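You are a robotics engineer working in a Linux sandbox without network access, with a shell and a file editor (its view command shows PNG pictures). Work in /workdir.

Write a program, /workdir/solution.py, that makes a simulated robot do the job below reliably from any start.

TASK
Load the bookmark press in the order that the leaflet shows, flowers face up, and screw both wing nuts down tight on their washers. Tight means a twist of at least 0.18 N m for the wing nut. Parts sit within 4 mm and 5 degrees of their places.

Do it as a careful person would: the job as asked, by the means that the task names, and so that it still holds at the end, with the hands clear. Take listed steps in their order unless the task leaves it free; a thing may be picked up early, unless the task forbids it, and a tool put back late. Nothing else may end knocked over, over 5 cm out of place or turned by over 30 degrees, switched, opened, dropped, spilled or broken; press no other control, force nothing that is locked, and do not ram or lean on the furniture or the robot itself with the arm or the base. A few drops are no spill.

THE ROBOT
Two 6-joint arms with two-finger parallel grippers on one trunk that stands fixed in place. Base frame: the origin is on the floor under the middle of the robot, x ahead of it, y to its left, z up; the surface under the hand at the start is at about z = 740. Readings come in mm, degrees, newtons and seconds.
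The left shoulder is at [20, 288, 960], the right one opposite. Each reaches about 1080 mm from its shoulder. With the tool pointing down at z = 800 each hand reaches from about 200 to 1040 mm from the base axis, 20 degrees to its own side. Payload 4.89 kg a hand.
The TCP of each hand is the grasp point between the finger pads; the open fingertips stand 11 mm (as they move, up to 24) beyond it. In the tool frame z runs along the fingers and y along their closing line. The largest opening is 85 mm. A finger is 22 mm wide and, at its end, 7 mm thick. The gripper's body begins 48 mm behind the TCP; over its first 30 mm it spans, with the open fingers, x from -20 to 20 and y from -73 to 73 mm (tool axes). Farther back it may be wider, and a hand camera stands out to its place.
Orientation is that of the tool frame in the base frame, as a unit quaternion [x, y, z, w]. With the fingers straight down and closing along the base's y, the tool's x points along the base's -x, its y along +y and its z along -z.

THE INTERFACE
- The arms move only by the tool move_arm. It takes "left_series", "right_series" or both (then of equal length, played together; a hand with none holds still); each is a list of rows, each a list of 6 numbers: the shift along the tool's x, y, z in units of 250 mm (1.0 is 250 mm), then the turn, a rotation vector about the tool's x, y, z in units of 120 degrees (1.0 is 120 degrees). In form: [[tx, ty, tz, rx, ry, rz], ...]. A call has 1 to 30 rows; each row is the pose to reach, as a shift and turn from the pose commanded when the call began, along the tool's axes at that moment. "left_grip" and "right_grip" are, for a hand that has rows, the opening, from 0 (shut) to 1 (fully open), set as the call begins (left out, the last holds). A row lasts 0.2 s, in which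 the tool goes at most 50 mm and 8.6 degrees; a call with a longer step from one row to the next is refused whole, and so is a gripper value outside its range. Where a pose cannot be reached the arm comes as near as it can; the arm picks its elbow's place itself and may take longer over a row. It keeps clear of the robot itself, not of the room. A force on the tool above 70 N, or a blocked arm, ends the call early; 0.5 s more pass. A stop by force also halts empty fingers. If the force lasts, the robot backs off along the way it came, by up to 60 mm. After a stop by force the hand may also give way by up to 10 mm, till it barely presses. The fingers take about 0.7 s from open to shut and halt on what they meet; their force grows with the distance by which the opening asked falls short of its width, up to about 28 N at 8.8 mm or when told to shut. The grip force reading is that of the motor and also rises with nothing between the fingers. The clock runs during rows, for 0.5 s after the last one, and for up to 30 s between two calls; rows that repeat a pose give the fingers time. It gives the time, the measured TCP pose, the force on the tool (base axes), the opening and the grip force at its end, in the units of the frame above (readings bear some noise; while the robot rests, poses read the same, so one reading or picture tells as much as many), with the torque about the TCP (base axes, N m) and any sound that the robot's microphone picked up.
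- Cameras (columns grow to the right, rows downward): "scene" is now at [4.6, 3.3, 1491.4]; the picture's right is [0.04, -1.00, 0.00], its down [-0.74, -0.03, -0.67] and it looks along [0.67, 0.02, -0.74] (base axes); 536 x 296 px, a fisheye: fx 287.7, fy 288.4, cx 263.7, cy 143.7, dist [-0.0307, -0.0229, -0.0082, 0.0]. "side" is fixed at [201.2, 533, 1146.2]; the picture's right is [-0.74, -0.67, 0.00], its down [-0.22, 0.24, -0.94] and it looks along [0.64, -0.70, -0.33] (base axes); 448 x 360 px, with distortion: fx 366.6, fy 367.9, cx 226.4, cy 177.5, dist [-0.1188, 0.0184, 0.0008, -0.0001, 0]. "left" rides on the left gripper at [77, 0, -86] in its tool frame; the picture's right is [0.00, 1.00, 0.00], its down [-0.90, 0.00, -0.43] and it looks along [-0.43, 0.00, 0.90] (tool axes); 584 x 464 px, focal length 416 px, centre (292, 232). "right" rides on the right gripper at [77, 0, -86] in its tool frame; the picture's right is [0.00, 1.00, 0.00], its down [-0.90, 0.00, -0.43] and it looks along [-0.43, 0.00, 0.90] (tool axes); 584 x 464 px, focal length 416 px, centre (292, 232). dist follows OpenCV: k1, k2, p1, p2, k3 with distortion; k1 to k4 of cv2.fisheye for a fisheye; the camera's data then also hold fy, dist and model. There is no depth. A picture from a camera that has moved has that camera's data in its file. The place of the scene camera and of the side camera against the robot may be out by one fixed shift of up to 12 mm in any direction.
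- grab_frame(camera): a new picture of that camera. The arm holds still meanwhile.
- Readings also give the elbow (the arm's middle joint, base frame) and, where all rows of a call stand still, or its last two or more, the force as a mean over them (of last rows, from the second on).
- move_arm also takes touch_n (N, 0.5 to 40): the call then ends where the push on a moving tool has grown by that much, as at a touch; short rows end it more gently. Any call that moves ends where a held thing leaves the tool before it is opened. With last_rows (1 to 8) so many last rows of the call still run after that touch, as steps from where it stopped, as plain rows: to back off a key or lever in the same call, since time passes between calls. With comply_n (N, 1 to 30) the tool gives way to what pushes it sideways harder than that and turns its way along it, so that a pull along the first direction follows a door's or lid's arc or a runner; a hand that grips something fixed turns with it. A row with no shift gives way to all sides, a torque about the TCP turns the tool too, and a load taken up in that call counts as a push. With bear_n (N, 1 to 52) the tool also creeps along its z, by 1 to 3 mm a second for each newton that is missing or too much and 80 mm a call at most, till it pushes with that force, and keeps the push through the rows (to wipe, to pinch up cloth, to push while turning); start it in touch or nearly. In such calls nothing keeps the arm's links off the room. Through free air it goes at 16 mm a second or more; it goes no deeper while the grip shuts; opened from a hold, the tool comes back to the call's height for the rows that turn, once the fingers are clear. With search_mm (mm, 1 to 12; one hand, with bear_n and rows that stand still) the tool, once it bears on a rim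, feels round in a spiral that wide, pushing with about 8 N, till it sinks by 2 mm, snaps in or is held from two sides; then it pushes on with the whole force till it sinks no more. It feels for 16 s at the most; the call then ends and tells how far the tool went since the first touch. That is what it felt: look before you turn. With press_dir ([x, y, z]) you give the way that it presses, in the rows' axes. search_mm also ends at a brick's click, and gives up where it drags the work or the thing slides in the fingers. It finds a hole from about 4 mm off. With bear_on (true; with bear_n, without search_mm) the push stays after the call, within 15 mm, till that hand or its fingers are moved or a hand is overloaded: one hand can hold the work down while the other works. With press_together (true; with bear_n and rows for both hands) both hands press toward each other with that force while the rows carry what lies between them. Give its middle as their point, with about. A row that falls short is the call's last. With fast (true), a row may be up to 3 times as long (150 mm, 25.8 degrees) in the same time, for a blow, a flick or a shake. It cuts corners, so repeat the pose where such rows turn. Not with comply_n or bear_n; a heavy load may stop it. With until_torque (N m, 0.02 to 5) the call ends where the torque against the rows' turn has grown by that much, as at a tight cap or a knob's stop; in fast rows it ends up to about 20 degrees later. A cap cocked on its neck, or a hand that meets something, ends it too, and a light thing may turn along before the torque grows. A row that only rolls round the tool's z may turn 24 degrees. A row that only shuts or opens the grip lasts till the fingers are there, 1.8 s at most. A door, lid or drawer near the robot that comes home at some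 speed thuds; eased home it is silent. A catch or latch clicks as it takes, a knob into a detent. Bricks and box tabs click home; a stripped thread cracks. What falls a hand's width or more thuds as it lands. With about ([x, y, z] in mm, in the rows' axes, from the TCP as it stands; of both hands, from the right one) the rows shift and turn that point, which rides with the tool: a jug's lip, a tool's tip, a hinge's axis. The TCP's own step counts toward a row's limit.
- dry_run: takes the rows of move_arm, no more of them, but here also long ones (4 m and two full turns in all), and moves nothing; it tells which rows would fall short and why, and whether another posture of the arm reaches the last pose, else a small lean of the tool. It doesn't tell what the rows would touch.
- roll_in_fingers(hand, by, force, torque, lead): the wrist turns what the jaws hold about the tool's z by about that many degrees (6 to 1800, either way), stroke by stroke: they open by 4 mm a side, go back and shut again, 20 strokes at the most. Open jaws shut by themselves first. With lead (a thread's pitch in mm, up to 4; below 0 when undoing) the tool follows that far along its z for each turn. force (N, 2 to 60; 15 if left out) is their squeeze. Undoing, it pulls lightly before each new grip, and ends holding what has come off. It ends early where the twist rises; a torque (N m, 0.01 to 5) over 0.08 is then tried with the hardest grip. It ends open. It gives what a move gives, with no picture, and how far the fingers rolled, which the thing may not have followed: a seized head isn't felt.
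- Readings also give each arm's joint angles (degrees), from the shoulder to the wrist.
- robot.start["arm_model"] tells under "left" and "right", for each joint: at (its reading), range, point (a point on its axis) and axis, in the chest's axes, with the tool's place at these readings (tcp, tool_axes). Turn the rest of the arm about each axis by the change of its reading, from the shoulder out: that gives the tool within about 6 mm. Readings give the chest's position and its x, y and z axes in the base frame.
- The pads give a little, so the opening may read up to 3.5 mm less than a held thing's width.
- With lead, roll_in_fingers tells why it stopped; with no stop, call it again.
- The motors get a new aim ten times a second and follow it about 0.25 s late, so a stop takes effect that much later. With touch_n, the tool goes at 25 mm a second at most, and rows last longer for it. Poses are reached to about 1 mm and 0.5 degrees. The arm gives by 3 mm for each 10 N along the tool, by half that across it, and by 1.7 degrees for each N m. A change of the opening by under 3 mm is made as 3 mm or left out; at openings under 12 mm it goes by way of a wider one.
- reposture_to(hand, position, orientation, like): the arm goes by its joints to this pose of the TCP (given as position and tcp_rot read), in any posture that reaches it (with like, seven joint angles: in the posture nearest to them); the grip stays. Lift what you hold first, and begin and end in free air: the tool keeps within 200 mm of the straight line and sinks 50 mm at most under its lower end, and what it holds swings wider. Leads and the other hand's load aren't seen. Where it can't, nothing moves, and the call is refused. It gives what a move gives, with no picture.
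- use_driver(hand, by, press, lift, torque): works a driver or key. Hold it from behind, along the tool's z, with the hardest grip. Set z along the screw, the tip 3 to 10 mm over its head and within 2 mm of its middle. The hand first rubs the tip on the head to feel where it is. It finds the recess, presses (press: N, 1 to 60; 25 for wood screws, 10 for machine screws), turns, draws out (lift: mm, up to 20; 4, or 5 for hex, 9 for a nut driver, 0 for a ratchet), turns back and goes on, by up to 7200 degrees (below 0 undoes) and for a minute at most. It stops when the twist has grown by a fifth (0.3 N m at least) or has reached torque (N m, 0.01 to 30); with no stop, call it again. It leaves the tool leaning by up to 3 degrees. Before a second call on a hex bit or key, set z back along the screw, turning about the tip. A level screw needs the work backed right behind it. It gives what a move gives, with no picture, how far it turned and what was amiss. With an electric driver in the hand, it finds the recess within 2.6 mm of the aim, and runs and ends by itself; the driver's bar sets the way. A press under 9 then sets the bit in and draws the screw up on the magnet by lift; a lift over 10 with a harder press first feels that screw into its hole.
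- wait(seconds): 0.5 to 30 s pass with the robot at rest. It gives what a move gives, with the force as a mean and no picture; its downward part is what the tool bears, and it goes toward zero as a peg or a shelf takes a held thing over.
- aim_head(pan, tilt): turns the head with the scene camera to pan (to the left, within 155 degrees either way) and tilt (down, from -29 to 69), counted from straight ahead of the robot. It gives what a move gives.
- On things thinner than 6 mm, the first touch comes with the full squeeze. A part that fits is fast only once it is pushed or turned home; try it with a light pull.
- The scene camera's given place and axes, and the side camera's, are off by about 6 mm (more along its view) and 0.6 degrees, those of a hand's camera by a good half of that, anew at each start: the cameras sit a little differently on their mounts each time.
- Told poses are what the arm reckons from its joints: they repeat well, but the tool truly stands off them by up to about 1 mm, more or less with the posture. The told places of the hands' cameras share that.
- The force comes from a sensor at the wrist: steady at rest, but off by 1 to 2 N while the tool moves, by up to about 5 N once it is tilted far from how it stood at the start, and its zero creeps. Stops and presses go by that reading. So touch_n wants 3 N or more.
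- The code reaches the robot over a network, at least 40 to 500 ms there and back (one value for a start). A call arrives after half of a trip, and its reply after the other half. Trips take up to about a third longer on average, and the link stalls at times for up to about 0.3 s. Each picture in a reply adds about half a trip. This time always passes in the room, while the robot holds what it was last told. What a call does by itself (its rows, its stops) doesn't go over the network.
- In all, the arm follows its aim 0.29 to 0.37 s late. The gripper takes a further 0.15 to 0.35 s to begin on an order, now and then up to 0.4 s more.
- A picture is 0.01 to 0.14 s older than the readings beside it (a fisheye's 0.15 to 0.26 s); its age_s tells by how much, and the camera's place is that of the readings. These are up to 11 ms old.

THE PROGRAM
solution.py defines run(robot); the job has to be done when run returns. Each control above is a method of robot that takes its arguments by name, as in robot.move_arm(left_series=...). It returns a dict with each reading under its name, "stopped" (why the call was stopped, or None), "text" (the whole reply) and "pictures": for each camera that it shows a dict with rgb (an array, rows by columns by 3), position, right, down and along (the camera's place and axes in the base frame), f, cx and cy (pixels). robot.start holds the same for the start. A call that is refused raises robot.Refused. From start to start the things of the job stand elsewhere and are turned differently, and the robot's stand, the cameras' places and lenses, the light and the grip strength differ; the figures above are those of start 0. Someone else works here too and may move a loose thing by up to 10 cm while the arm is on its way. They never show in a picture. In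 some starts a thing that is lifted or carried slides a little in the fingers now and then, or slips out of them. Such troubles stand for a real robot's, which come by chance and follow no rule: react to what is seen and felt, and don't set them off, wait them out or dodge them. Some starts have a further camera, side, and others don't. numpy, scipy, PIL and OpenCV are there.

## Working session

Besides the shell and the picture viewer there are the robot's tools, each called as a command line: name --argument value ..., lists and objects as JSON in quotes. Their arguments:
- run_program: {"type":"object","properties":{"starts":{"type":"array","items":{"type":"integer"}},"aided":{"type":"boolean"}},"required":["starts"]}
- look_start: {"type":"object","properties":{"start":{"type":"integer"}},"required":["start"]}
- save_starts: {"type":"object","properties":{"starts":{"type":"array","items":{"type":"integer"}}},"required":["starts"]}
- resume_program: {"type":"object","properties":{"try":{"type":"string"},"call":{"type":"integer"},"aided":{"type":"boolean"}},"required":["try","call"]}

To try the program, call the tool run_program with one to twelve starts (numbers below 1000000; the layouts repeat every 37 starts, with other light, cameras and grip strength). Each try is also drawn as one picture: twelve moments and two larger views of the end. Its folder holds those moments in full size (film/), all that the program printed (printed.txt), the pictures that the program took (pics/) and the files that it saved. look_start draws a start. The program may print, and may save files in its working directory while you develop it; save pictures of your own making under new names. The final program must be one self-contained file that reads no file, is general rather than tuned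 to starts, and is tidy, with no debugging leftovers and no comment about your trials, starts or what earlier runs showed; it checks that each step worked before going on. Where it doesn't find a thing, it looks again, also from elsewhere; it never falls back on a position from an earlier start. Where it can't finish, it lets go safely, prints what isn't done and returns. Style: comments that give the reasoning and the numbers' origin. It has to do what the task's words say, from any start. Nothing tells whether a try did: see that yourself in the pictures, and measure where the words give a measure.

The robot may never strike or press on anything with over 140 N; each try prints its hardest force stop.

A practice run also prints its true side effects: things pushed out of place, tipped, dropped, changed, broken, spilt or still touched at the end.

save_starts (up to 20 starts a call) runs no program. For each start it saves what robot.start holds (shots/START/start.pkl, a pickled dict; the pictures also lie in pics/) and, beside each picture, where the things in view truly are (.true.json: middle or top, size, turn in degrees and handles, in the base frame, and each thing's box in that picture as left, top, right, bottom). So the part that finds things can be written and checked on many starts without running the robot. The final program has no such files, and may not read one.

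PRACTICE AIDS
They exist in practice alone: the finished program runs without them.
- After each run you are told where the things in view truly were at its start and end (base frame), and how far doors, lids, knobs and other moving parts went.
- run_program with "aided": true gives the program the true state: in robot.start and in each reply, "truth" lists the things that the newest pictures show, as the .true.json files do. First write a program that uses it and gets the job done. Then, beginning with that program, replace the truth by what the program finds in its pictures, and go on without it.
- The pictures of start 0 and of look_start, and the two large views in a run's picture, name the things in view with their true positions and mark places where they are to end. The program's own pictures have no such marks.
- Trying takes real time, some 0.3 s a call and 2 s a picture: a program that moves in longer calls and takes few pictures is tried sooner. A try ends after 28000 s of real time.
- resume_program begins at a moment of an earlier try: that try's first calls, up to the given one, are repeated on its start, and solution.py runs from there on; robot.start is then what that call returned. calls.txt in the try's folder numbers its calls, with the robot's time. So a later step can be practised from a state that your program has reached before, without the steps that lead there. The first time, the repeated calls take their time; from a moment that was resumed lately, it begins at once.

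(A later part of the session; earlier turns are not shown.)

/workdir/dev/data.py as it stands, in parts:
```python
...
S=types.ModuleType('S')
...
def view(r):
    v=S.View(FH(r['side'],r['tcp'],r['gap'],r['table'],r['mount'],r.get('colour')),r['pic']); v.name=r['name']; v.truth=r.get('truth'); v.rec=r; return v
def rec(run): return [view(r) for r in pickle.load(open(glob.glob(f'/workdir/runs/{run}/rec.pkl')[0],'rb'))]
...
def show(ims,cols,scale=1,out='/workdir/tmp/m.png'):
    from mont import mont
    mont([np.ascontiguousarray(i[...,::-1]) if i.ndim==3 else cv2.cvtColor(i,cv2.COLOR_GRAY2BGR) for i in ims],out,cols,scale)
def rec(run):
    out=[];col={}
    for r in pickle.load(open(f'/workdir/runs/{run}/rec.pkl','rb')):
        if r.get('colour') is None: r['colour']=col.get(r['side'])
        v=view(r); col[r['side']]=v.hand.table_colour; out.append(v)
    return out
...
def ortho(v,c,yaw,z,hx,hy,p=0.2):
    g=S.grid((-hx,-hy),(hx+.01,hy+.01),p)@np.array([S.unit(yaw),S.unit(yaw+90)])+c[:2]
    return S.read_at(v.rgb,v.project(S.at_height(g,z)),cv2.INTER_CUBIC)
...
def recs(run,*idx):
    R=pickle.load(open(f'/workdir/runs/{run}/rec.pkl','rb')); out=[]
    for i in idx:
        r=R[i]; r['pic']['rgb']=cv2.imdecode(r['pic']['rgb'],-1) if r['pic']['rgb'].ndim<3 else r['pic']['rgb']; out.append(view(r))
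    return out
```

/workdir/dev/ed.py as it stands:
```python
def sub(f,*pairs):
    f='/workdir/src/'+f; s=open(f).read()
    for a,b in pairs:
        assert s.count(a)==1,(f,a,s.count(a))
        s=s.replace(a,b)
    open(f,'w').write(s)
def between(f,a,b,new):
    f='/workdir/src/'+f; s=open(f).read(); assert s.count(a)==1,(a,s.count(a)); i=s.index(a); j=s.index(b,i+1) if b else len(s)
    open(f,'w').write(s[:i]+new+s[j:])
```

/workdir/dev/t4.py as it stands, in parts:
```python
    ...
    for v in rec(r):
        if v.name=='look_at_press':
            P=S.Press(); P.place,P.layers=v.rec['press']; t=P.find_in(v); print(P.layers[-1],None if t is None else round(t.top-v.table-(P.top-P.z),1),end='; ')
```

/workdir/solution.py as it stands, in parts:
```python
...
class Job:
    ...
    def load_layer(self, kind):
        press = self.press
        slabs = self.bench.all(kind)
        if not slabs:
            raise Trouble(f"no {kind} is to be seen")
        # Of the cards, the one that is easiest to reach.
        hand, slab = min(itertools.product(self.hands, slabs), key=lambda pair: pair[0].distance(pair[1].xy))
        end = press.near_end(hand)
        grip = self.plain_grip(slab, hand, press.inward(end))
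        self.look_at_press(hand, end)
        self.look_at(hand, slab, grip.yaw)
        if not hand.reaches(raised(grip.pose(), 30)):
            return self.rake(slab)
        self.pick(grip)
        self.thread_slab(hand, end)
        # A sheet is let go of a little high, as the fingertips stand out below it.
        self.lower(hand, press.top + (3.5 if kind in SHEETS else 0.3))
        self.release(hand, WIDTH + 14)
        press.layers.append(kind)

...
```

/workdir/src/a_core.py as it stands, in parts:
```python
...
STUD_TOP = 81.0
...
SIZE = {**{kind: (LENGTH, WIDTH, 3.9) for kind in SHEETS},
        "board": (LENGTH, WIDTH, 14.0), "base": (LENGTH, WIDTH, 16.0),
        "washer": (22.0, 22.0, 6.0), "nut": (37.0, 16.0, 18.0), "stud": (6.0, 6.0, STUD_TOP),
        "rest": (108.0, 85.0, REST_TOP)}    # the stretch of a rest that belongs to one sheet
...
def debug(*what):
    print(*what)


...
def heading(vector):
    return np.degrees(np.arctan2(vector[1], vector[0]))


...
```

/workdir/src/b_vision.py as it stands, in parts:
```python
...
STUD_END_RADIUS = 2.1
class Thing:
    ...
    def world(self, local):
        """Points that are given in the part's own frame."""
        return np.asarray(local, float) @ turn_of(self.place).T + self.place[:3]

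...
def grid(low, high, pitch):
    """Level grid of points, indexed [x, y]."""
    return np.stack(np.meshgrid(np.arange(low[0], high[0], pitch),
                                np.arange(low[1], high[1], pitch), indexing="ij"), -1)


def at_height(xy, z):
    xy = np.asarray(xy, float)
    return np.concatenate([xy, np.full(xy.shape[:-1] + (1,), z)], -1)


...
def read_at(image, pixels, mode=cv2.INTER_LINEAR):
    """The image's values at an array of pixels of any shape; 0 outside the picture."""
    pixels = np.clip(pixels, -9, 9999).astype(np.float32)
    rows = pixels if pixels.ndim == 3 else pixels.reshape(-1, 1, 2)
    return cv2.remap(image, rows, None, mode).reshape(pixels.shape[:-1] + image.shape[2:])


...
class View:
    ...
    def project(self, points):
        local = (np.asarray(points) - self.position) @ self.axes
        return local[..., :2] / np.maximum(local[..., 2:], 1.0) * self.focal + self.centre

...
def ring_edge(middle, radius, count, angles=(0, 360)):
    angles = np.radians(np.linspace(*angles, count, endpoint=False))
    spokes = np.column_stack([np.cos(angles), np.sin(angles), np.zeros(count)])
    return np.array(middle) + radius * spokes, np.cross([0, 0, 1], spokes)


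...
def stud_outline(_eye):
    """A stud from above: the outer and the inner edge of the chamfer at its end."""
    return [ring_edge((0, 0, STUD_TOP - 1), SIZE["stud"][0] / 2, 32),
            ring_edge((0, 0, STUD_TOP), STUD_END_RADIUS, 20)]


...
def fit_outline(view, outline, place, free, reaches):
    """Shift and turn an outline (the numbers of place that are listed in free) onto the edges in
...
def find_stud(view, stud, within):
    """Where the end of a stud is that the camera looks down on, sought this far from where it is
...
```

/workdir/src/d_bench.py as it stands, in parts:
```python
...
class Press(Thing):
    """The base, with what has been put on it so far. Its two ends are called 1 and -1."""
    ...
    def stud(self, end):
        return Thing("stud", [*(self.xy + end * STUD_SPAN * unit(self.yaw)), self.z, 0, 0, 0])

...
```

run_program --starts '[0,4]' --aided true

```text
start 0: the program ran to its end; ended at 495 s after 228 calls; force stops 0; side effects: none; picture: runs/015_start0/film.png
truly, at the start (base frame, mm): press base middle [827.0, -82.0, 781.0], turned -63.0 degrees; white blotter middle [847.0, 157.0, 751.0], turned -92.0 degrees; cover card middle [931.0, 152.0, 751.0], turned -94.0 degrees; pink blotter middle [739.0, -324.0, 751.0], turned -95.0 degrees; cover card middle [824.0, -330.0, 751.0], turned -93.0 degrees; blue blotter middle [909.0, -336.0, 751.0], turned -93.0 degrees; cover card middle [994.0, -342.0, 751.0], turned -95.0 degrees; green blotter middle [677.0, 167.0, 751.0], turned -94.0 degrees; cover card middle [762.0, 162.0, 751.0], turned -92.0 degrees; top board middle [958.0, -62.0, 747.0], turned -91.0 degrees; thick washer middle [677.0, 44.0, 743.0], turned 7.0 degrees; thick washer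 middle [649.0, -171.0, 743.0], turned 60.0 degrees; wing nut middle [695.0, -102.0, 749.0], turned -49.0 degrees; wing nut middle [933.0, -206.0, 749.0], turned 165.0 degrees; batten rest middle [809.0, 159.0, 744.0], turned -93.0 degrees; viola seed tin middle [758.0, -550.0, 748.0], turned -82.0 degrees
truly, at the end (base frame, mm): press base middle [768.0, -80.0, 781.0], turned -90.0 degrees; white blotter middle [768.0, -80.0, 758.0], turned -90.0 degrees; cover card middle [932.0, 152.0, 751.0], turned -94.0 degrees; pink blotter middle [768.0, -80.0, 766.0], turned -90.0 degrees; cover card middle [823.0, -330.0, 751.0], turned -93.0 degrees; blue blotter middle [909.0, -336.0, 751.0], turned -93.0 degrees; cover card middle [994.0, -342.0, 751.0], turned -95.0 degrees; green blotter middle [677.0, 167.0, 751.0], turned -94.0 degrees; cover card middle [768.0, -80.0, 762.0], turned -90.0 degrees; top board middle [958.0, -62.0, 747.0], turned -91.0 degrees; thick washer middle [677.0, 44.0, 743.0], turned 7.0 degrees; thick washer middle [649.0, -171.0, 743.0], turned 60.0 degrees; wing nut middle [677.0, -37.0, 749.0], turned -40.0 degrees; wing nut middle [933.0, -206.0, 749.0], turned 165.0 degrees; viola seed tin middle [758.0, -550.0, 748.0], turned -82.0 degrees; green mailer left inner wall middle [748.0, -669.0, 741.0], turned to 0.0 degrees (shut 90.0, open 0.0)
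truly, parts that move: green mailer left inner wall turns from 90 (shut) to 0 (open) degrees: 0 at the start, 0 to 0 on the way, 0 at the end
The leaflet's order: base, white, card, pink, card, blue, card, green, card, board
While trying to bring the press within both hands' reach: the nut has been moved
While trying to bring the press within both hands' reach: stopped in row 4 (right hand): the held thing left the tool; the commanded pose is now the measured one
While trying to put on layer 4 (card): the stud doesn't show through the hole
end pink {1: [], -1: []}

start 4: the program ran to its end; ended at 636 s after 327 calls; force stops 0; side effects: none; picture: runs/015_start4/film.png
truly, at the start (base frame, mm): press base middle [894.0, -89.0, 781.0], turned -89.0 degrees; white blotter middle [913.0, 163.0, 751.0], turned -82.0 degrees; cover card middle [998.0, 172.0, 751.0], turned -84.0 degrees; pink blotter middle [713.0, -378.0, 751.0], turned -81.0 degrees; cover card middle [796.0, -363.0, 751.0], turned -79.0 degrees; blue blotter middle [880.0, -347.0, 751.0], turned -79.0 degrees; cover card middle [964.0, -332.0, 751.0], turned -81.0 degrees; green blotter middle [744.0, 143.0, 751.0], turned -84.0 degrees; cover card middle [829.0, 153.0, 751.0], turned -82.0 degrees; top board middle [1020.0, -128.0, 747.0], turned -89.0 degrees; thick washer middle [892.0, -210.0, 743.0], turned 52.0 degrees; thick washer middle [679.0, 44.0, 743.0], turned -170.0 degrees; wing nut middle [795.0, -45.0, 749.0], turned 121.0 degrees; wing nut middle [699.0, -12.0, 749.0], turned -46.0 degrees; batten rest middle [876.0, 158.0, 744.0], turned -83.0 degrees
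truly, at the end (base frame, mm): press base middle [732.0, -165.0, 781.0], turned -90.0 degrees; white blotter middle [732.0, -165.0, 758.0], turned -90.0 degrees; cover card middle [998.0, 172.0, 751.0], turned -84.0 degrees; pink blotter middle [731.0, -164.0, 766.0], turned -90.0 degrees; cover card middle [731.0, -166.0, 762.0], turned -90.0 degrees; blue blotter middle [732.0, -165.0, 774.0], turned -90.0 degrees; cover card middle [732.0, -164.0, 778.0], turned -90.0 degrees; green blotter middle [744.0, 143.0, 751.0], turned -84.0 degrees; cover card middle [731.0, -163.0, 770.0], turned -90.0 degrees; top board middle [1020.0, -128.0, 747.0], turned -89.0 degrees; thick washer middle [892.0, -210.0, 743.0], turned 52.0 degrees; thick washer middle [679.0, 44.0, 743.0], turned -170.0 degrees; wing nut middle [795.0, -45.0, 749.0], turned 121.0 degrees; wing nut middle [699.0, -12.0, 749.0], turned -46.0 degrees; viola seed tin middle [808.0, -550.0, 748.0], turned -82.0 degrees; green mailer left front ear middle [715.0, -747.0, 741.0], turned to -0.0 degrees (shut 90.0, open 0.0)
truly, parts that move: green mailer left front ear turns from 90 (shut) to 0 (open) degrees: -0 at the start, -0 to -0 on the way, -0 at the end; green mailer left inner wall turns from 90 (shut) to 0 (open) degrees: 0 at the start, 0 to 0 on the way, 0 at the end
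The leaflet's order: base, white, card, pink, card, blue, card, green, card, board
While trying to put on layer 4 (card): the stud doesn't show through the hole
While trying to put on layer 4 (card): the stud doesn't show through the hole
While trying to put on layer 7 (green): the stud doesn't show through the hole
end card {1: [], -1: []}
```

```bash
cd /workdir; grep -E ">>|NOTE" runs/015_start0/log.txt | grep -v "view" | cut -c1-220 | head -70
```

```text
   >> STEP 0 look over the table
   t=20.6 p=[683.6 -31.9 763.6  -0.2   0.    0. ] F=[-0.1, -0.1, 0.9] T=[0.01, 0.05, -0.02] gap=0.0 NOTE ["stopped in row 15 (left hand): the force on the tool changed by as much as was asked; the commanded pose now lies
   >> cal left 739.8000000000001 [ 0.28  0.68  1.49 -0.2  -0.39  0.02] 0.19965351442098425
   t=76.2 p=[ 761.8 -164.1  764.9   -0.1   -0.1   -0.3] F=[0.5, 1.0, 1.0] T=[-0.18, 0.11, 0.03] gap=0.0 NOTE ["stopped in row 14 (right hand): the force on the tool changed by as much as was asked; the commanded pose now
   >> cal right 741.1 [-3.31 -2.09 -0.81  0.19  0.12  0.17] 0.11129686200172993
   >> stock [827.76 -81.93 739.8    0.     0.   -63.13] base [('white', 846, 156), ('pink', 739, -324), ('blue', 908, -336), ('green', 676, 166), ('card', 931, 151), ('card', 761, 161), ('card', 993, -341), ('card', 824,
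   >> STEP 50 read the leaflet
   >> STEP 53 bring the press within both hands' reach
   >> site [768.  -80.  739.8   0.    0.   90. ] [('nut', array([ 695.56, -102.24]))]
   >> refit nut 1.5 [0. 0. 0. 0. 0. 0.] [1. 1. 1.] [0. 0. 0.]
   >> refit nut 3 [0. 0. 0. 0. 0. 0.] [1. 1. 1.] [0. 0. 0.]
   >> STEP 57 look over the table
   >> stock [827.46 -82.16 739.8    0.     0.   -63.1 ] base [('white', 846, 156), ('pink', 739, -324), ('blue', 908, -336), ('green', 676, 166), ('card', 931, 151), ('card', 761, 161), ('card', 993, -341), ('card', 824,
   >> STEP 77 bring the press within both hands' reach
   >> site [768.  -80.  739.8   0.    0.   90. ] [('nut', array([713.86, -36.96]))]
   >> refit nut 1.5 [-0.06  0.12  0.    0.    0.    0.  ] [1. 1. 1.] [1.   0.96 0.9 ]
   >> pick right nut [714.38 -36.99 741.1    0.     0.   -40.27] miss [ 0.32  0.19 -0.45  0.14 -0.08 -0.22] gap 15.7
   >> refit base 1.5 [-0.42 -0.14  0.54  0.    0.    0.07] [1. 1. 1. 1.] [1.   1.   0.85 1.  ]
   >> top base (0.5378770895555363, ('base', False))
   >> stud [-0.05 -0.32] [0.75 0.25]
   >> far [ 0.45 -0.43  0.    0.    0.    0.  ] [1. 1. 1.] [0.5 1.  0.9]
   >> refit base 1.5 [0.03 0.23 0.   0.   0.   0.  ] [1. 1. 1. 0.] [1.  1.  0.9]
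   >> pick right base [826.99 -82.63 741.1    0.     0.   -63.03] miss [ 0.21 -0.47 -0.5  -0.06  0.1  -0.06] gap 54.1
   t=221.3 p=[826.6 -82.9 791.5 -63.1  -0.    0.2] F=[0.2, 0.8, -0.6] T=[-0.16, 0.03, -0.01] gap=36.0 NOTE ['stopped in row 4 (right hand): the held thing left the tool; the commanded pose is now the measured one']
   >> STEP 97 look over the table
   >> stock [826.4  -82.81 739.8    0.     0.   -62.61] base [('white', 846, 156), ('pink', 739, -324), ('blue', 908, -336), ('green', 676, 166), ('card', 931, 151), ('card', 761, 161), ('card', 993, -341), ('card', 825,
   >> STEP 117 bring the press within both hands' reach
   >> site [768.  -80.  739.8   0.    0.   90. ] []
   >> refit base 1.5 [-0.3  -0.26  0.74  0.    0.    0.07] [1. 1. 1. 1.] [1.   1.   0.95 1.  ]
   >> top base (0.7430545873764913, ('base', False))
   >> stud [-0.13 -0.27] [0.84 0.4 ]
   >> far [ 0.33 -0.16  0.    0.    0.    0.  ] [1. 1. 1.] [0.5  1.   0.85]
   >> refit base 1.5 [0.14 0.06 0.   0.   0.   0.  ] [1. 1. 1. 0.] [1.  1.  0.9]
   >> pick right base [825.96 -83.35 741.1    0.     0.   -62.54] miss [ 0.24 -0.25  0.4  -0.13  0.06  0.1 ] gap 54.1
   >> STEP 129 put on layer 1 (white)
   >> refit base 1.5 [-1.08  1.29  1.66  0.    0.    0.05] [1. 1. 1. 0.] [1.  1.  0.9]
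   >> top base (1.6555217802160769, ('base', False))
   >> stud [ 0.06 -1.38] [1.   0.55]
   >> far [ 0.17 -0.4   0.    0.    0.    0.  ] [1. 1. 1.] [1.   1.   0.65]
   >> refit white 1.5 [ 0.14 -0.24  0.    0.    0.    0.  ] [0.98 0.98 0.   1.   1.   1.  ] [1.   1.   1.   0.55 1.  ]
   >> pick left white [846.14 156.84 748.8    0.     0.    87.55] miss [ 0.36 -0.24  0.5   0.26  0.09  0.24] gap 54.1
   >> refit white 1.5 [-0.09  0.32  0.26  0.    0.36 -0.19] [0.66 0.66 0.   0.   1.   0.  ] [1.  1.  0.5]
   >> stud [0.07 0.06] [1.  0.8]
   >> refit white 1.5 [-0.02 -0.25  0.01  0.   -0.03  0.07] [0.66 0.66 0.   0.   1.   0.  ] [1.   1.   0.95]
   >> in False 0.31589609329318946 [-0.1   0.1  -0.13]
   >> lower [-0.07  0.24  0.22 -0.1   0.07 -0.09] [-0.12  0.42  0.23]
   >> STEP 153 put on layer 2 (card)
   >> refit white 1.5 [-0.13  0.6   1.67  0.    0.    0.  ] [1. 1. 1. 0.] [1.  1.  0.9]
   >> top white (1.6662024551018249, ('white', True))
   >> stud [ 0.14 -0.56] [0.75 0.8 ]
   >> far [-0.01 -0.6   0.    0.    0.    0.  ] [1. 1. 1.] [1.   0.94 0.6 ]
   >> refit card 1.5 [-0.14  0.23  0.    0.    0.    0.  ] [0.98 0.98 0.   1.   1.   1.  ] [1.   1.   1.   0.65 1.  ]
   >> pick left card [761.52 161.53 748.8    0.     0.    87.57] miss [-0.02  0.07 -0.    0.16  0.    0.16] gap 54.1
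   >> refit card 1.5 [ 0.05  0.53 -0.07  0.    0.09 -0.12] [0.66 0.66 0.   0.   1.   0.  ] [1.   0.93 0.75]
   >> stud [0.22 0.14] [0.84 0.95]
   >> refit card 1.5 [-0.02  0.02  0.02  0.   -0.02  0.1 ] [0.66 0.66 0.   0.   1.   0.  ] [1.  1.  0.8]
   >> in False 0.18862985711520003 [ 0.08 -0.22  0.29]
   >> lower [ 0.22  0.05 -0.01 -0.23  0.06  0.11] [ 0.22 -0.1   0.37]
   >> STEP 180 put on layer 3 (pink)
   >> refit card 1.5 [ 1.28 -0.43  0.37  0.    0.   -0.12] [1. 1. 1. 1.] [1.   1.   0.95 0.85]
   >> top card (0.36726357943769017, ('card', False))
   >> stud [-0.04  0.2 ] [0.84 0.6 ]
   >> far [-0.42 -0.13  0.    0.    0.    0.  ] [1. 1. 1.] [1.  1.  0.9]
   >> refit pink 1.5 [0.2  0.02 0.   0.   0.   0.  ] [1. 1. 1. 0. 1. 1.] [1.  1.  1.  1.  0.8]
   >> pick right pink [ 739.59 -324.84  750.1     0.      0.     85.11] miss [ 0.21  0.24  0.1  -0.06 -0.16  0.01] gap 54.1
   >> refit pink 1.5 [0.04 0.31 0.3  0.   0.08 0.01] [0.66 0.66 0.   0.   0.   1.  ] [1.  1.  0.5]
   >> stud [ 0.15 -0.19] [0.81 1.  ]
   >> refit pink 1.5 [-0.    0.06 -0.03  0.    0.09 -0.01] [0.66 0.66 0.   0.   0.   1.  ] [1.  1.  0.6]
   >> in False 0.18956680322362915 [ 0.74  0.62 -0.42]
   >> lower [-0.25 -0.06  0.37  0.02  0.12 -0.05] [0.71 0.77 0.02]
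```

```bash
cd /workdir && grep -E ">>|NOTE" runs/015_start4/log.txt | grep -E "STEP|stud|far| in |NOTE|lower|view" | cut -c1-150 | tr '\n' ' ' | sed 's/ >> STEP/\nSTEP/g; s/   >> //g; s/  */ /g'
```

```text
 
STEP 0 look over the table view 0 view 1 view 2 view 3 t=18.6 p=[ 749.8 -125.1 763.6 -0.1 0.2 0.1] F=[0.7, -0.3, 1.0] T=[0.08, 0.1, 0.02] gap=0.0 NOTE ["stopped in row 16 (left hand): the force view 4 view 5 view 6 view 7 view 8 view 9 view 10 view 11 view 12 view 13 t=69.4 p=[ 762.5 -176.2 764.3 -0.1 0.1 -0.1] F=[0.3, -0.7, 1.8] T=[0.09, 0.06, 0.0] gap=0.0 NOTE ["stopped in row 15 (right hand): the forc view 14 view 15 view 16 view 17 view 18 view 19 
STEP 50 read the leaflet view 20 
STEP 53 bring the press within both hands' reach view 21 stud [-0.02 -0.17] [0.91 0.65] far [ 0.11 -0.23 0. 0. 0. 0. ] [1. 1. 1.] [0.94 1. 0.75] view 22 
STEP 65 put on layer 1 (white) view 23 stud [0.01 0.02] [0.78 0.55] far [ 0.2 -0.12 0. 0. 0. 0. ] [1. 1. 1.] [0.94 1. 0.7 ] view 24 view 25 view 26 stud [-0.01 0.13] [0.88 0.75] view 27 in False 0.29579159221158086 [ 0.59 -0.01 0.29] lower [ 0.21 0.15 0.33 -0.05 -0.12 -0.06] [ 0.55 -0.16 0.28] 
STEP 90 put on layer 2 (card) view 28 stud [-0.21 0.41] [0.75 0.45] far [-0.16 0.87 0. 0. 0. 0. ] [1. 1. 1.] [0.94 1. 0.9 ] view 29 view 30 view 31 stud [-0.42 -0.77] [0.69 0.6 ] view 32 in False 0.24750382205862487 [-0.58 -0.13 0.68] lower [ 0.07 -0.32 -0.48 0.22 -0.01 0.24] [ 0.17 -0.55 0.55] 
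STEP 115 put on layer 3 (pink) view 33 stud [-0.01 1.99] [1. 0.5] far [0.79 0.21 0. 0. 0. 0. ] [1. 1. 1.] [1. 1. 0.8] view 34 view 35 view 36 stud [-0.01 0.1 ] [1. 1.] view 37 in False 0.13916661890654974 [ 0. -0.6 -0.54] lower [-0.22 0.25 -0.22 -0.04 -0.18 -0.02] [ 0.01 -0.29 -0.17] 
STEP 137 put on layer 4 (card) view 38 stud [0.3 1.31] [0.69 0.45] far [ 0.4 -1.45 0. 0. 0. 0. ] [1. 1. 1.] [1. 1. 0.6] view 39 view 40 view 41 stud [-0.21 -1.51] [0.62 0.9 ] 
STEP 155 look over the table view 42 view 43 view 44 view 45 view 46 view 47 view 48 view 49 
STEP 178 put on layer 4 (card) view 50 stud [0.2 1.75] [0.62 0.55] far [ 0.49 -1.8 0. 0. 0. 0. ] [1. 1. 1.] [1. 1. 0.7] view 51 view 52 view 53 stud [ 0.08 -1.82] [0.75 0.75] 
STEP 196 look over the table view 54 view 55 view 56 view 57 view 58 view 59 view 60 view 61 
STEP 219 put on layer 4 (card) view 62 stud [0.09 1.51] [0.66 0.55] far [ 0.58 -1.89 0. 0. 0. 0. ] [1. 1. 1.] [1. 1. 0.75] view 63 view 64 view 65 stud [-0.08 0.49] [0.66 0.7 ] t=481.9 p=[ 731.5 -163.6 838.8 -89.6 -0.2 0.5] F=[0.6, -0.4, -0.2] T=[0.09, 0.05, -0.03] gap=53.9 NOTE ["stopped in row 6 (left hand): the f view 66 in True 0.03454888884087854 [ 0.6 -0.4 -0.2] view 67 stud [0.05 0.5 ] [0.62 0.65] view 68 in False 0.4071866003543714 [ 0.44 -0.32 0.48] lower [-0.48 0.07 0.63 0.09 0.1 -0.08] [ 0.52 -0.45 0.59] 
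STEP 255 put on layer 5 (blue) view 69 stud [ 0.59 -0.59] [1. 0.7] far [ 0.35 -0.29 0. 0. 0. 0. ] [1. 1. 1.] [0.88 1. 0.8 ] view 70 view 71 view 72 stud [-0.13 -0.19] [0.97 0.95] view 73 in False 0.18838537476176642 [ 0.15 -0.55 -0.02] lower [ 0.61 -0.1 -0.31 -0.19 -0.06 -0.03] [-0.23 -0.9 -0.12] 
STEP 283 put on layer 6 (card) view 74 stud [0.03 1.2 ] [0.91 0.45] far [-0.84 -0.22 0. 0. 0. 0. ] [1. 1. 1.] [0.94 1. 0.85] view 75 view 76 view 77 stud [0.11 0.17] [0.94 0.55] view 78 in False 0.09155927295716848 [-0.31 -0.49 0.45] lower [ 0.47 0.55 0.45 -0.09 -0.05 0.12] [ 0.16 -0.29 -0.14] 
STEP 302 put on layer 7 (green) view 79 stud [-0.15 -0.54] [0.81 0.65] far [ 0.53 -0.03 0. 0. 0. 0. ] [1. 1. 1.] [1. 1. 0.65] view 80 view 81 view 82 stud [-0. 0.06] [0.53 0.85] 
```

```bash
cd /workdir/dev && grep -E ">>" ../runs/015_start0/log.txt | grep -E "STEP|stud|far|view" | tail -22 | cut -c1-100| tr '\n' ' '; python - <<'P'
from data import *
ims=[]
for run,idx in(('015_start4',(23,28,31,33,36,38,41,50,53,62,65,69,79,82)),):
  for v in recs(run,*idx):
    T=[t for t in v.truth if t['name']=='press base'][0]
    P=S.Press(); P.place=v.rec['press'][0]; e=min((1,-1),key=lambda e:np.linalg.norm(P.stud(e).xy-v.position[:2]))
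    c=P.stud(e).xy; im=ortho(v,c,0,v.table+81,7,7,0.05).copy()
    cv2.circle(im,(140,140),60,(255,0,0),1); cv2.putText(im,v.hand.side[0]+v.name[:8],(2,15),0,.5,(255,0,0)); ims.append(im); print(v.position[:2]-c,end=' ')
show(ims,5,1)
P
```

```text
   >> view 51    >> view 52    >> view 53    >> stud [0.22 0.14] [0.84 0.95]    >> view 54    >> STEP 180 put on layer 3 (pink)    >> view 55    >> stud [-0.04  0.2 ] [0.84 0.6 ]    >> far [-0.42 -0.13  0.    0.    0.    0.  ] [1. 1. 1.] [1.  1.  0.9]    >> view 56    >> view 57    >> view 58    >> stud [ 0.15 -0.19] [0.81 1.  ]    >> view 59    >> STEP 208 put on layer 4 (card)    >> view 60    >> stud [ 1.18 -1.44] [0.62 0.5 ]    >> far [-1.04  2.11  0.    0.    0.    0.  ] [1. 1. 1.] [1.  1.  0.9]    >> view 61    >> view 62    >> view 63    >> stud [-1.15  1.96] [0.84 0.8 ] [-0.44  6.55] [-0.2  -2.74] [-1.12 -4.42] [-0.82 -2.69] [ 0.3  -2.89] [-0.56  5.91] [-1.18  5.83] [-0.31  7.  ] [0.46 6.52] [-0.97  6.29] [-1.03  5.46] [-0.88 -2.52] [-0.69  6.54] [-0.97  6.31] 
```

View /workdir/tmp/m.png

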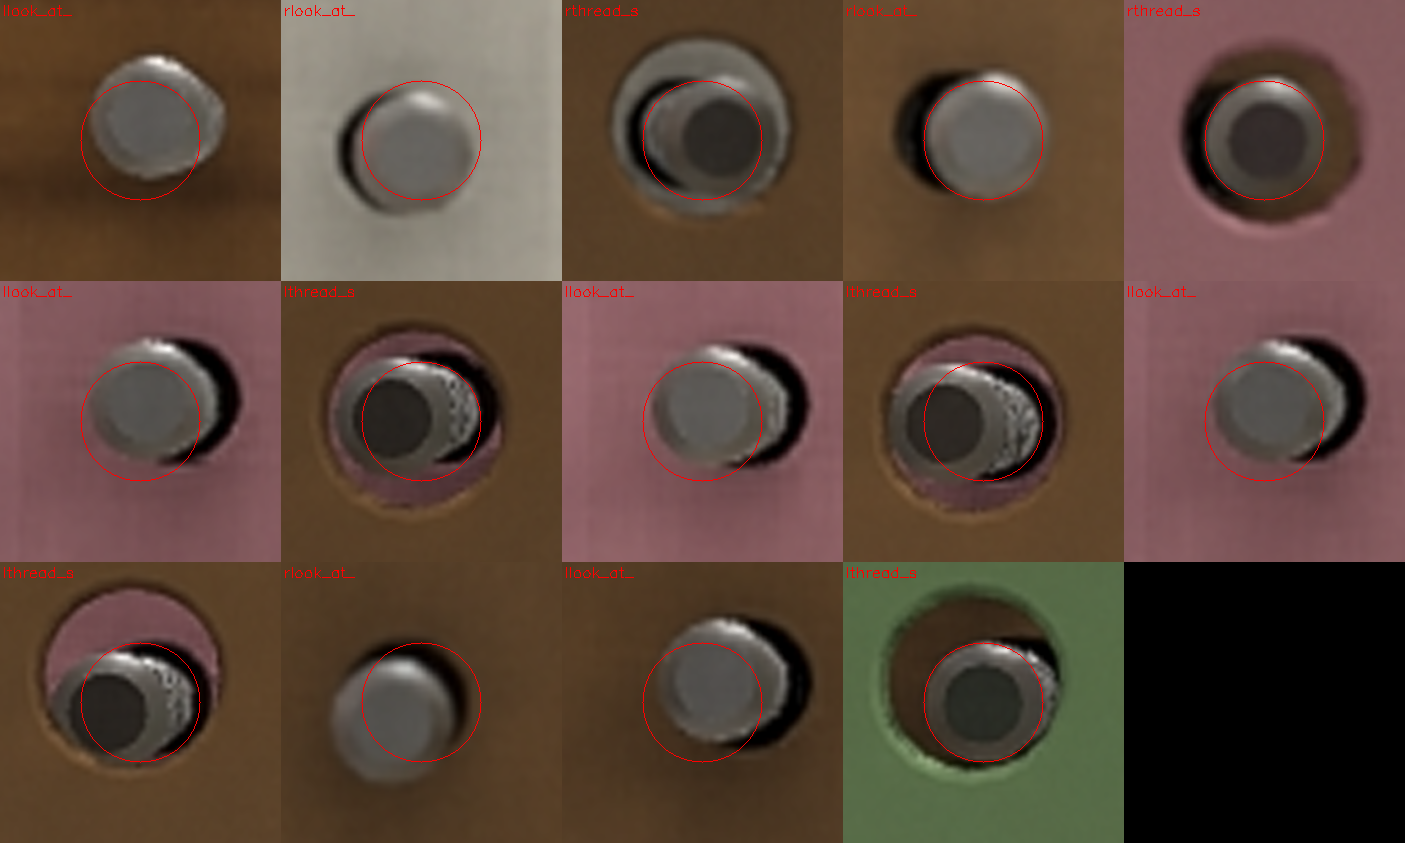

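```bash
cd /workdir/dev && python - <<'P'
from ed import *
between('b_vision.py','def stud_outline','def flanks_outline','''def stud_outline(eye):
    """A stud from above: the outer and the inner edge of the chamfer at its end. On the eye's side
    the outer edge runs into the shank."""
    away = heading(eye) + 180
    return [ring_edge((0, 0, STUD_TOP - 1), SIZE["stud"][0] / 2, 28, (away - 115, away + 115)),
            ring_edge((0, 0, STUD_TOP), STUD_END_RADIUS, 20)]


''')
between('b_vision.py','def find_stud','def refit','''def find_stud(view, stud, within):
    """Where the end of a stud is that the camera looks down on, sought this far from where it is
    thought to be; None if it doesn't show."""
    shifts = at_height(grid((-within, -within), (within + 0.1, within + 0.1), 0.2), 0).reshape(-1, 1, 3)

    def values(image, radius, z):
        return read_at(image, view.project(stud.world(ring_edge((0, 0, z), radius, 32)[0]) + shifts))

    # The hole far below looks just as wide as the stud's end, but it is black and the chamfer isn't.
    lit = np.clip((values(view.tones, 2.6, STUD_TOP - 0.5)[..., 0] + 1.3) / 0.5, 0, 1)
    score = 0
    for radius, z in ((SIZE["stud"][0] / 2, STUD_TOP - 1), (STUD_END_RADIUS, STUD_TOP)):
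        step = values(view.contrast, radius + 0.3, z) - values(view.contrast, radius - 0.3, z)
        # The root lets a faint edge all round count for more than a strong piece of one.
        score += (np.sqrt(np.linalg.norm(step, axis=-1)) * (2 * lit - 1)).mean(1)
    start = stud.place + np.append(shifts[score.argmax(), 0], [0, 0, 0])
    place, _, found = fit_outline(view, stud_outline, start, (0, 1), (1.5, 1.5))
    debug("stud", (start - stud.place)[:2], (place - stud.place)[:2], found, round(score.max(), 2))
    return place[:2] if found.max() > 0.55 else None


''')
P
cat > t12.py <<'P'
from data import *
ims=[]; out=[]
S.debug=lambda *a: out.append(a)
for run in sys.argv[1:]:
  for i,v in enumerate(rec(run)):
    if v.name not in('look_at_press','thread_slab') or (v.name=='thread_slab' and v.rec['load'][1][2]<v.table+81): continue
    P=S.Press(); P.place=v.rec['press'][0]; P.place[2]=v.table; e=min((1,-1),key=lambda e:np.linalg.norm(P.stud(e).xy-v.position[:2]))
    c=S.find_stud(v,P.stud(e),4 if v.name[0]=='l' else 2.5); print(i,v.hand.side[0],v.name[:4],c,*out[-1][3:],end=' | ')
    im=ortho(v,c if c is not None else P.stud(e).xy,0,v.table+81,6,6,0.075).copy()
    if c is not None: cv2.circle(im,(80,80),40,(255,0,0),1)
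    cv2.putText(im,str(i)+v.hand.side[0],(2,15),0,.5,(255,0,0)); ims.append(im)
  print()
show(ims,10,1)
P
python t12.py 015_start4 015_start0
```

```text
21 r look [893.83 -15.69] [1.  0.6] 1.08 | 23 l look [731.17 -91.33] [1.   0.45] 1.08 | 26 l thre [731.15 -91.15] [1.   0.75] 1.09 | 28 r look [ 732.26 -238.55] [0.68 0.45] 0.85 | 31 r thre [ 732.11 -237.18] [0.75 0.55] 0.92 | 33 r look [ 732.   -238.15] [1.  0.4] 1.0 | 36 r thre [ 731.93 -238.04] [1. 1.] 1.16 | 38 l look [731.07 -91.84] [0.96 0.35] 1.13 | 41 l thre [731.02 -91.75] [0.68 0.7 ] 1.18 | 50 l look [730.93 -91.72] [1.   0.45] 1.08 | 53 l thre [731.03 -91.79] [0.79 0.95] 1.13 | 62 l look [730.81 -91.86] [1.   0.25] 1.09 | 65 l thre [731.3  -91.99] [0.54 0.85] 1.17 | 67 l thre [730.97 -91.4 ] [0.93 0.7 ] 1.2 | 69 r look [ 732.1  -237.69] [1.  0.6] 1.06 | 72 r thre [ 731.87 -237.86] [1.   0.95] 1.11 | 74 r look [ 731.8  -237.96] [0.86 0.6 ] 0.96 | 77 r thre [ 731.93 -237.79] [0.93 0.6 ] 1.17 | 79 l look [730.81 -91.29] [1.  0.6] 1.1 | 82 l thre [730.82 -91.23] [0.68 0.9 ] 1.2 | 
33 r look [793.9  -17.59] [1.   0.25] 0.99 | 43 r look [792.33 -18.58] [1.   0.35] 0.99 | 45 l look [766.92  -6.9 ] [1.   0.55] 1.06 | 48 l thre [767.03  -6.85] [1.   0.75] 1.02 | 50 l look [766.93  -6.89] [0.86 0.85] 0.79 | 53 l thre [767.16  -6.7 ] [0.93 0.9 ] 0.88 | 55 r look [ 768.72 -153.1 ] [1.   0.55] 0.87 | 58 r thre [ 768.84 -153.27] [0.93 1.  ] 1.05 | 60 r look [ 768.73 -153.23] [0.96 0.45] 0.87 | 63 r thre [ 768.67 -153.08] [0.86 0.8 ] 1.01 | 
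```

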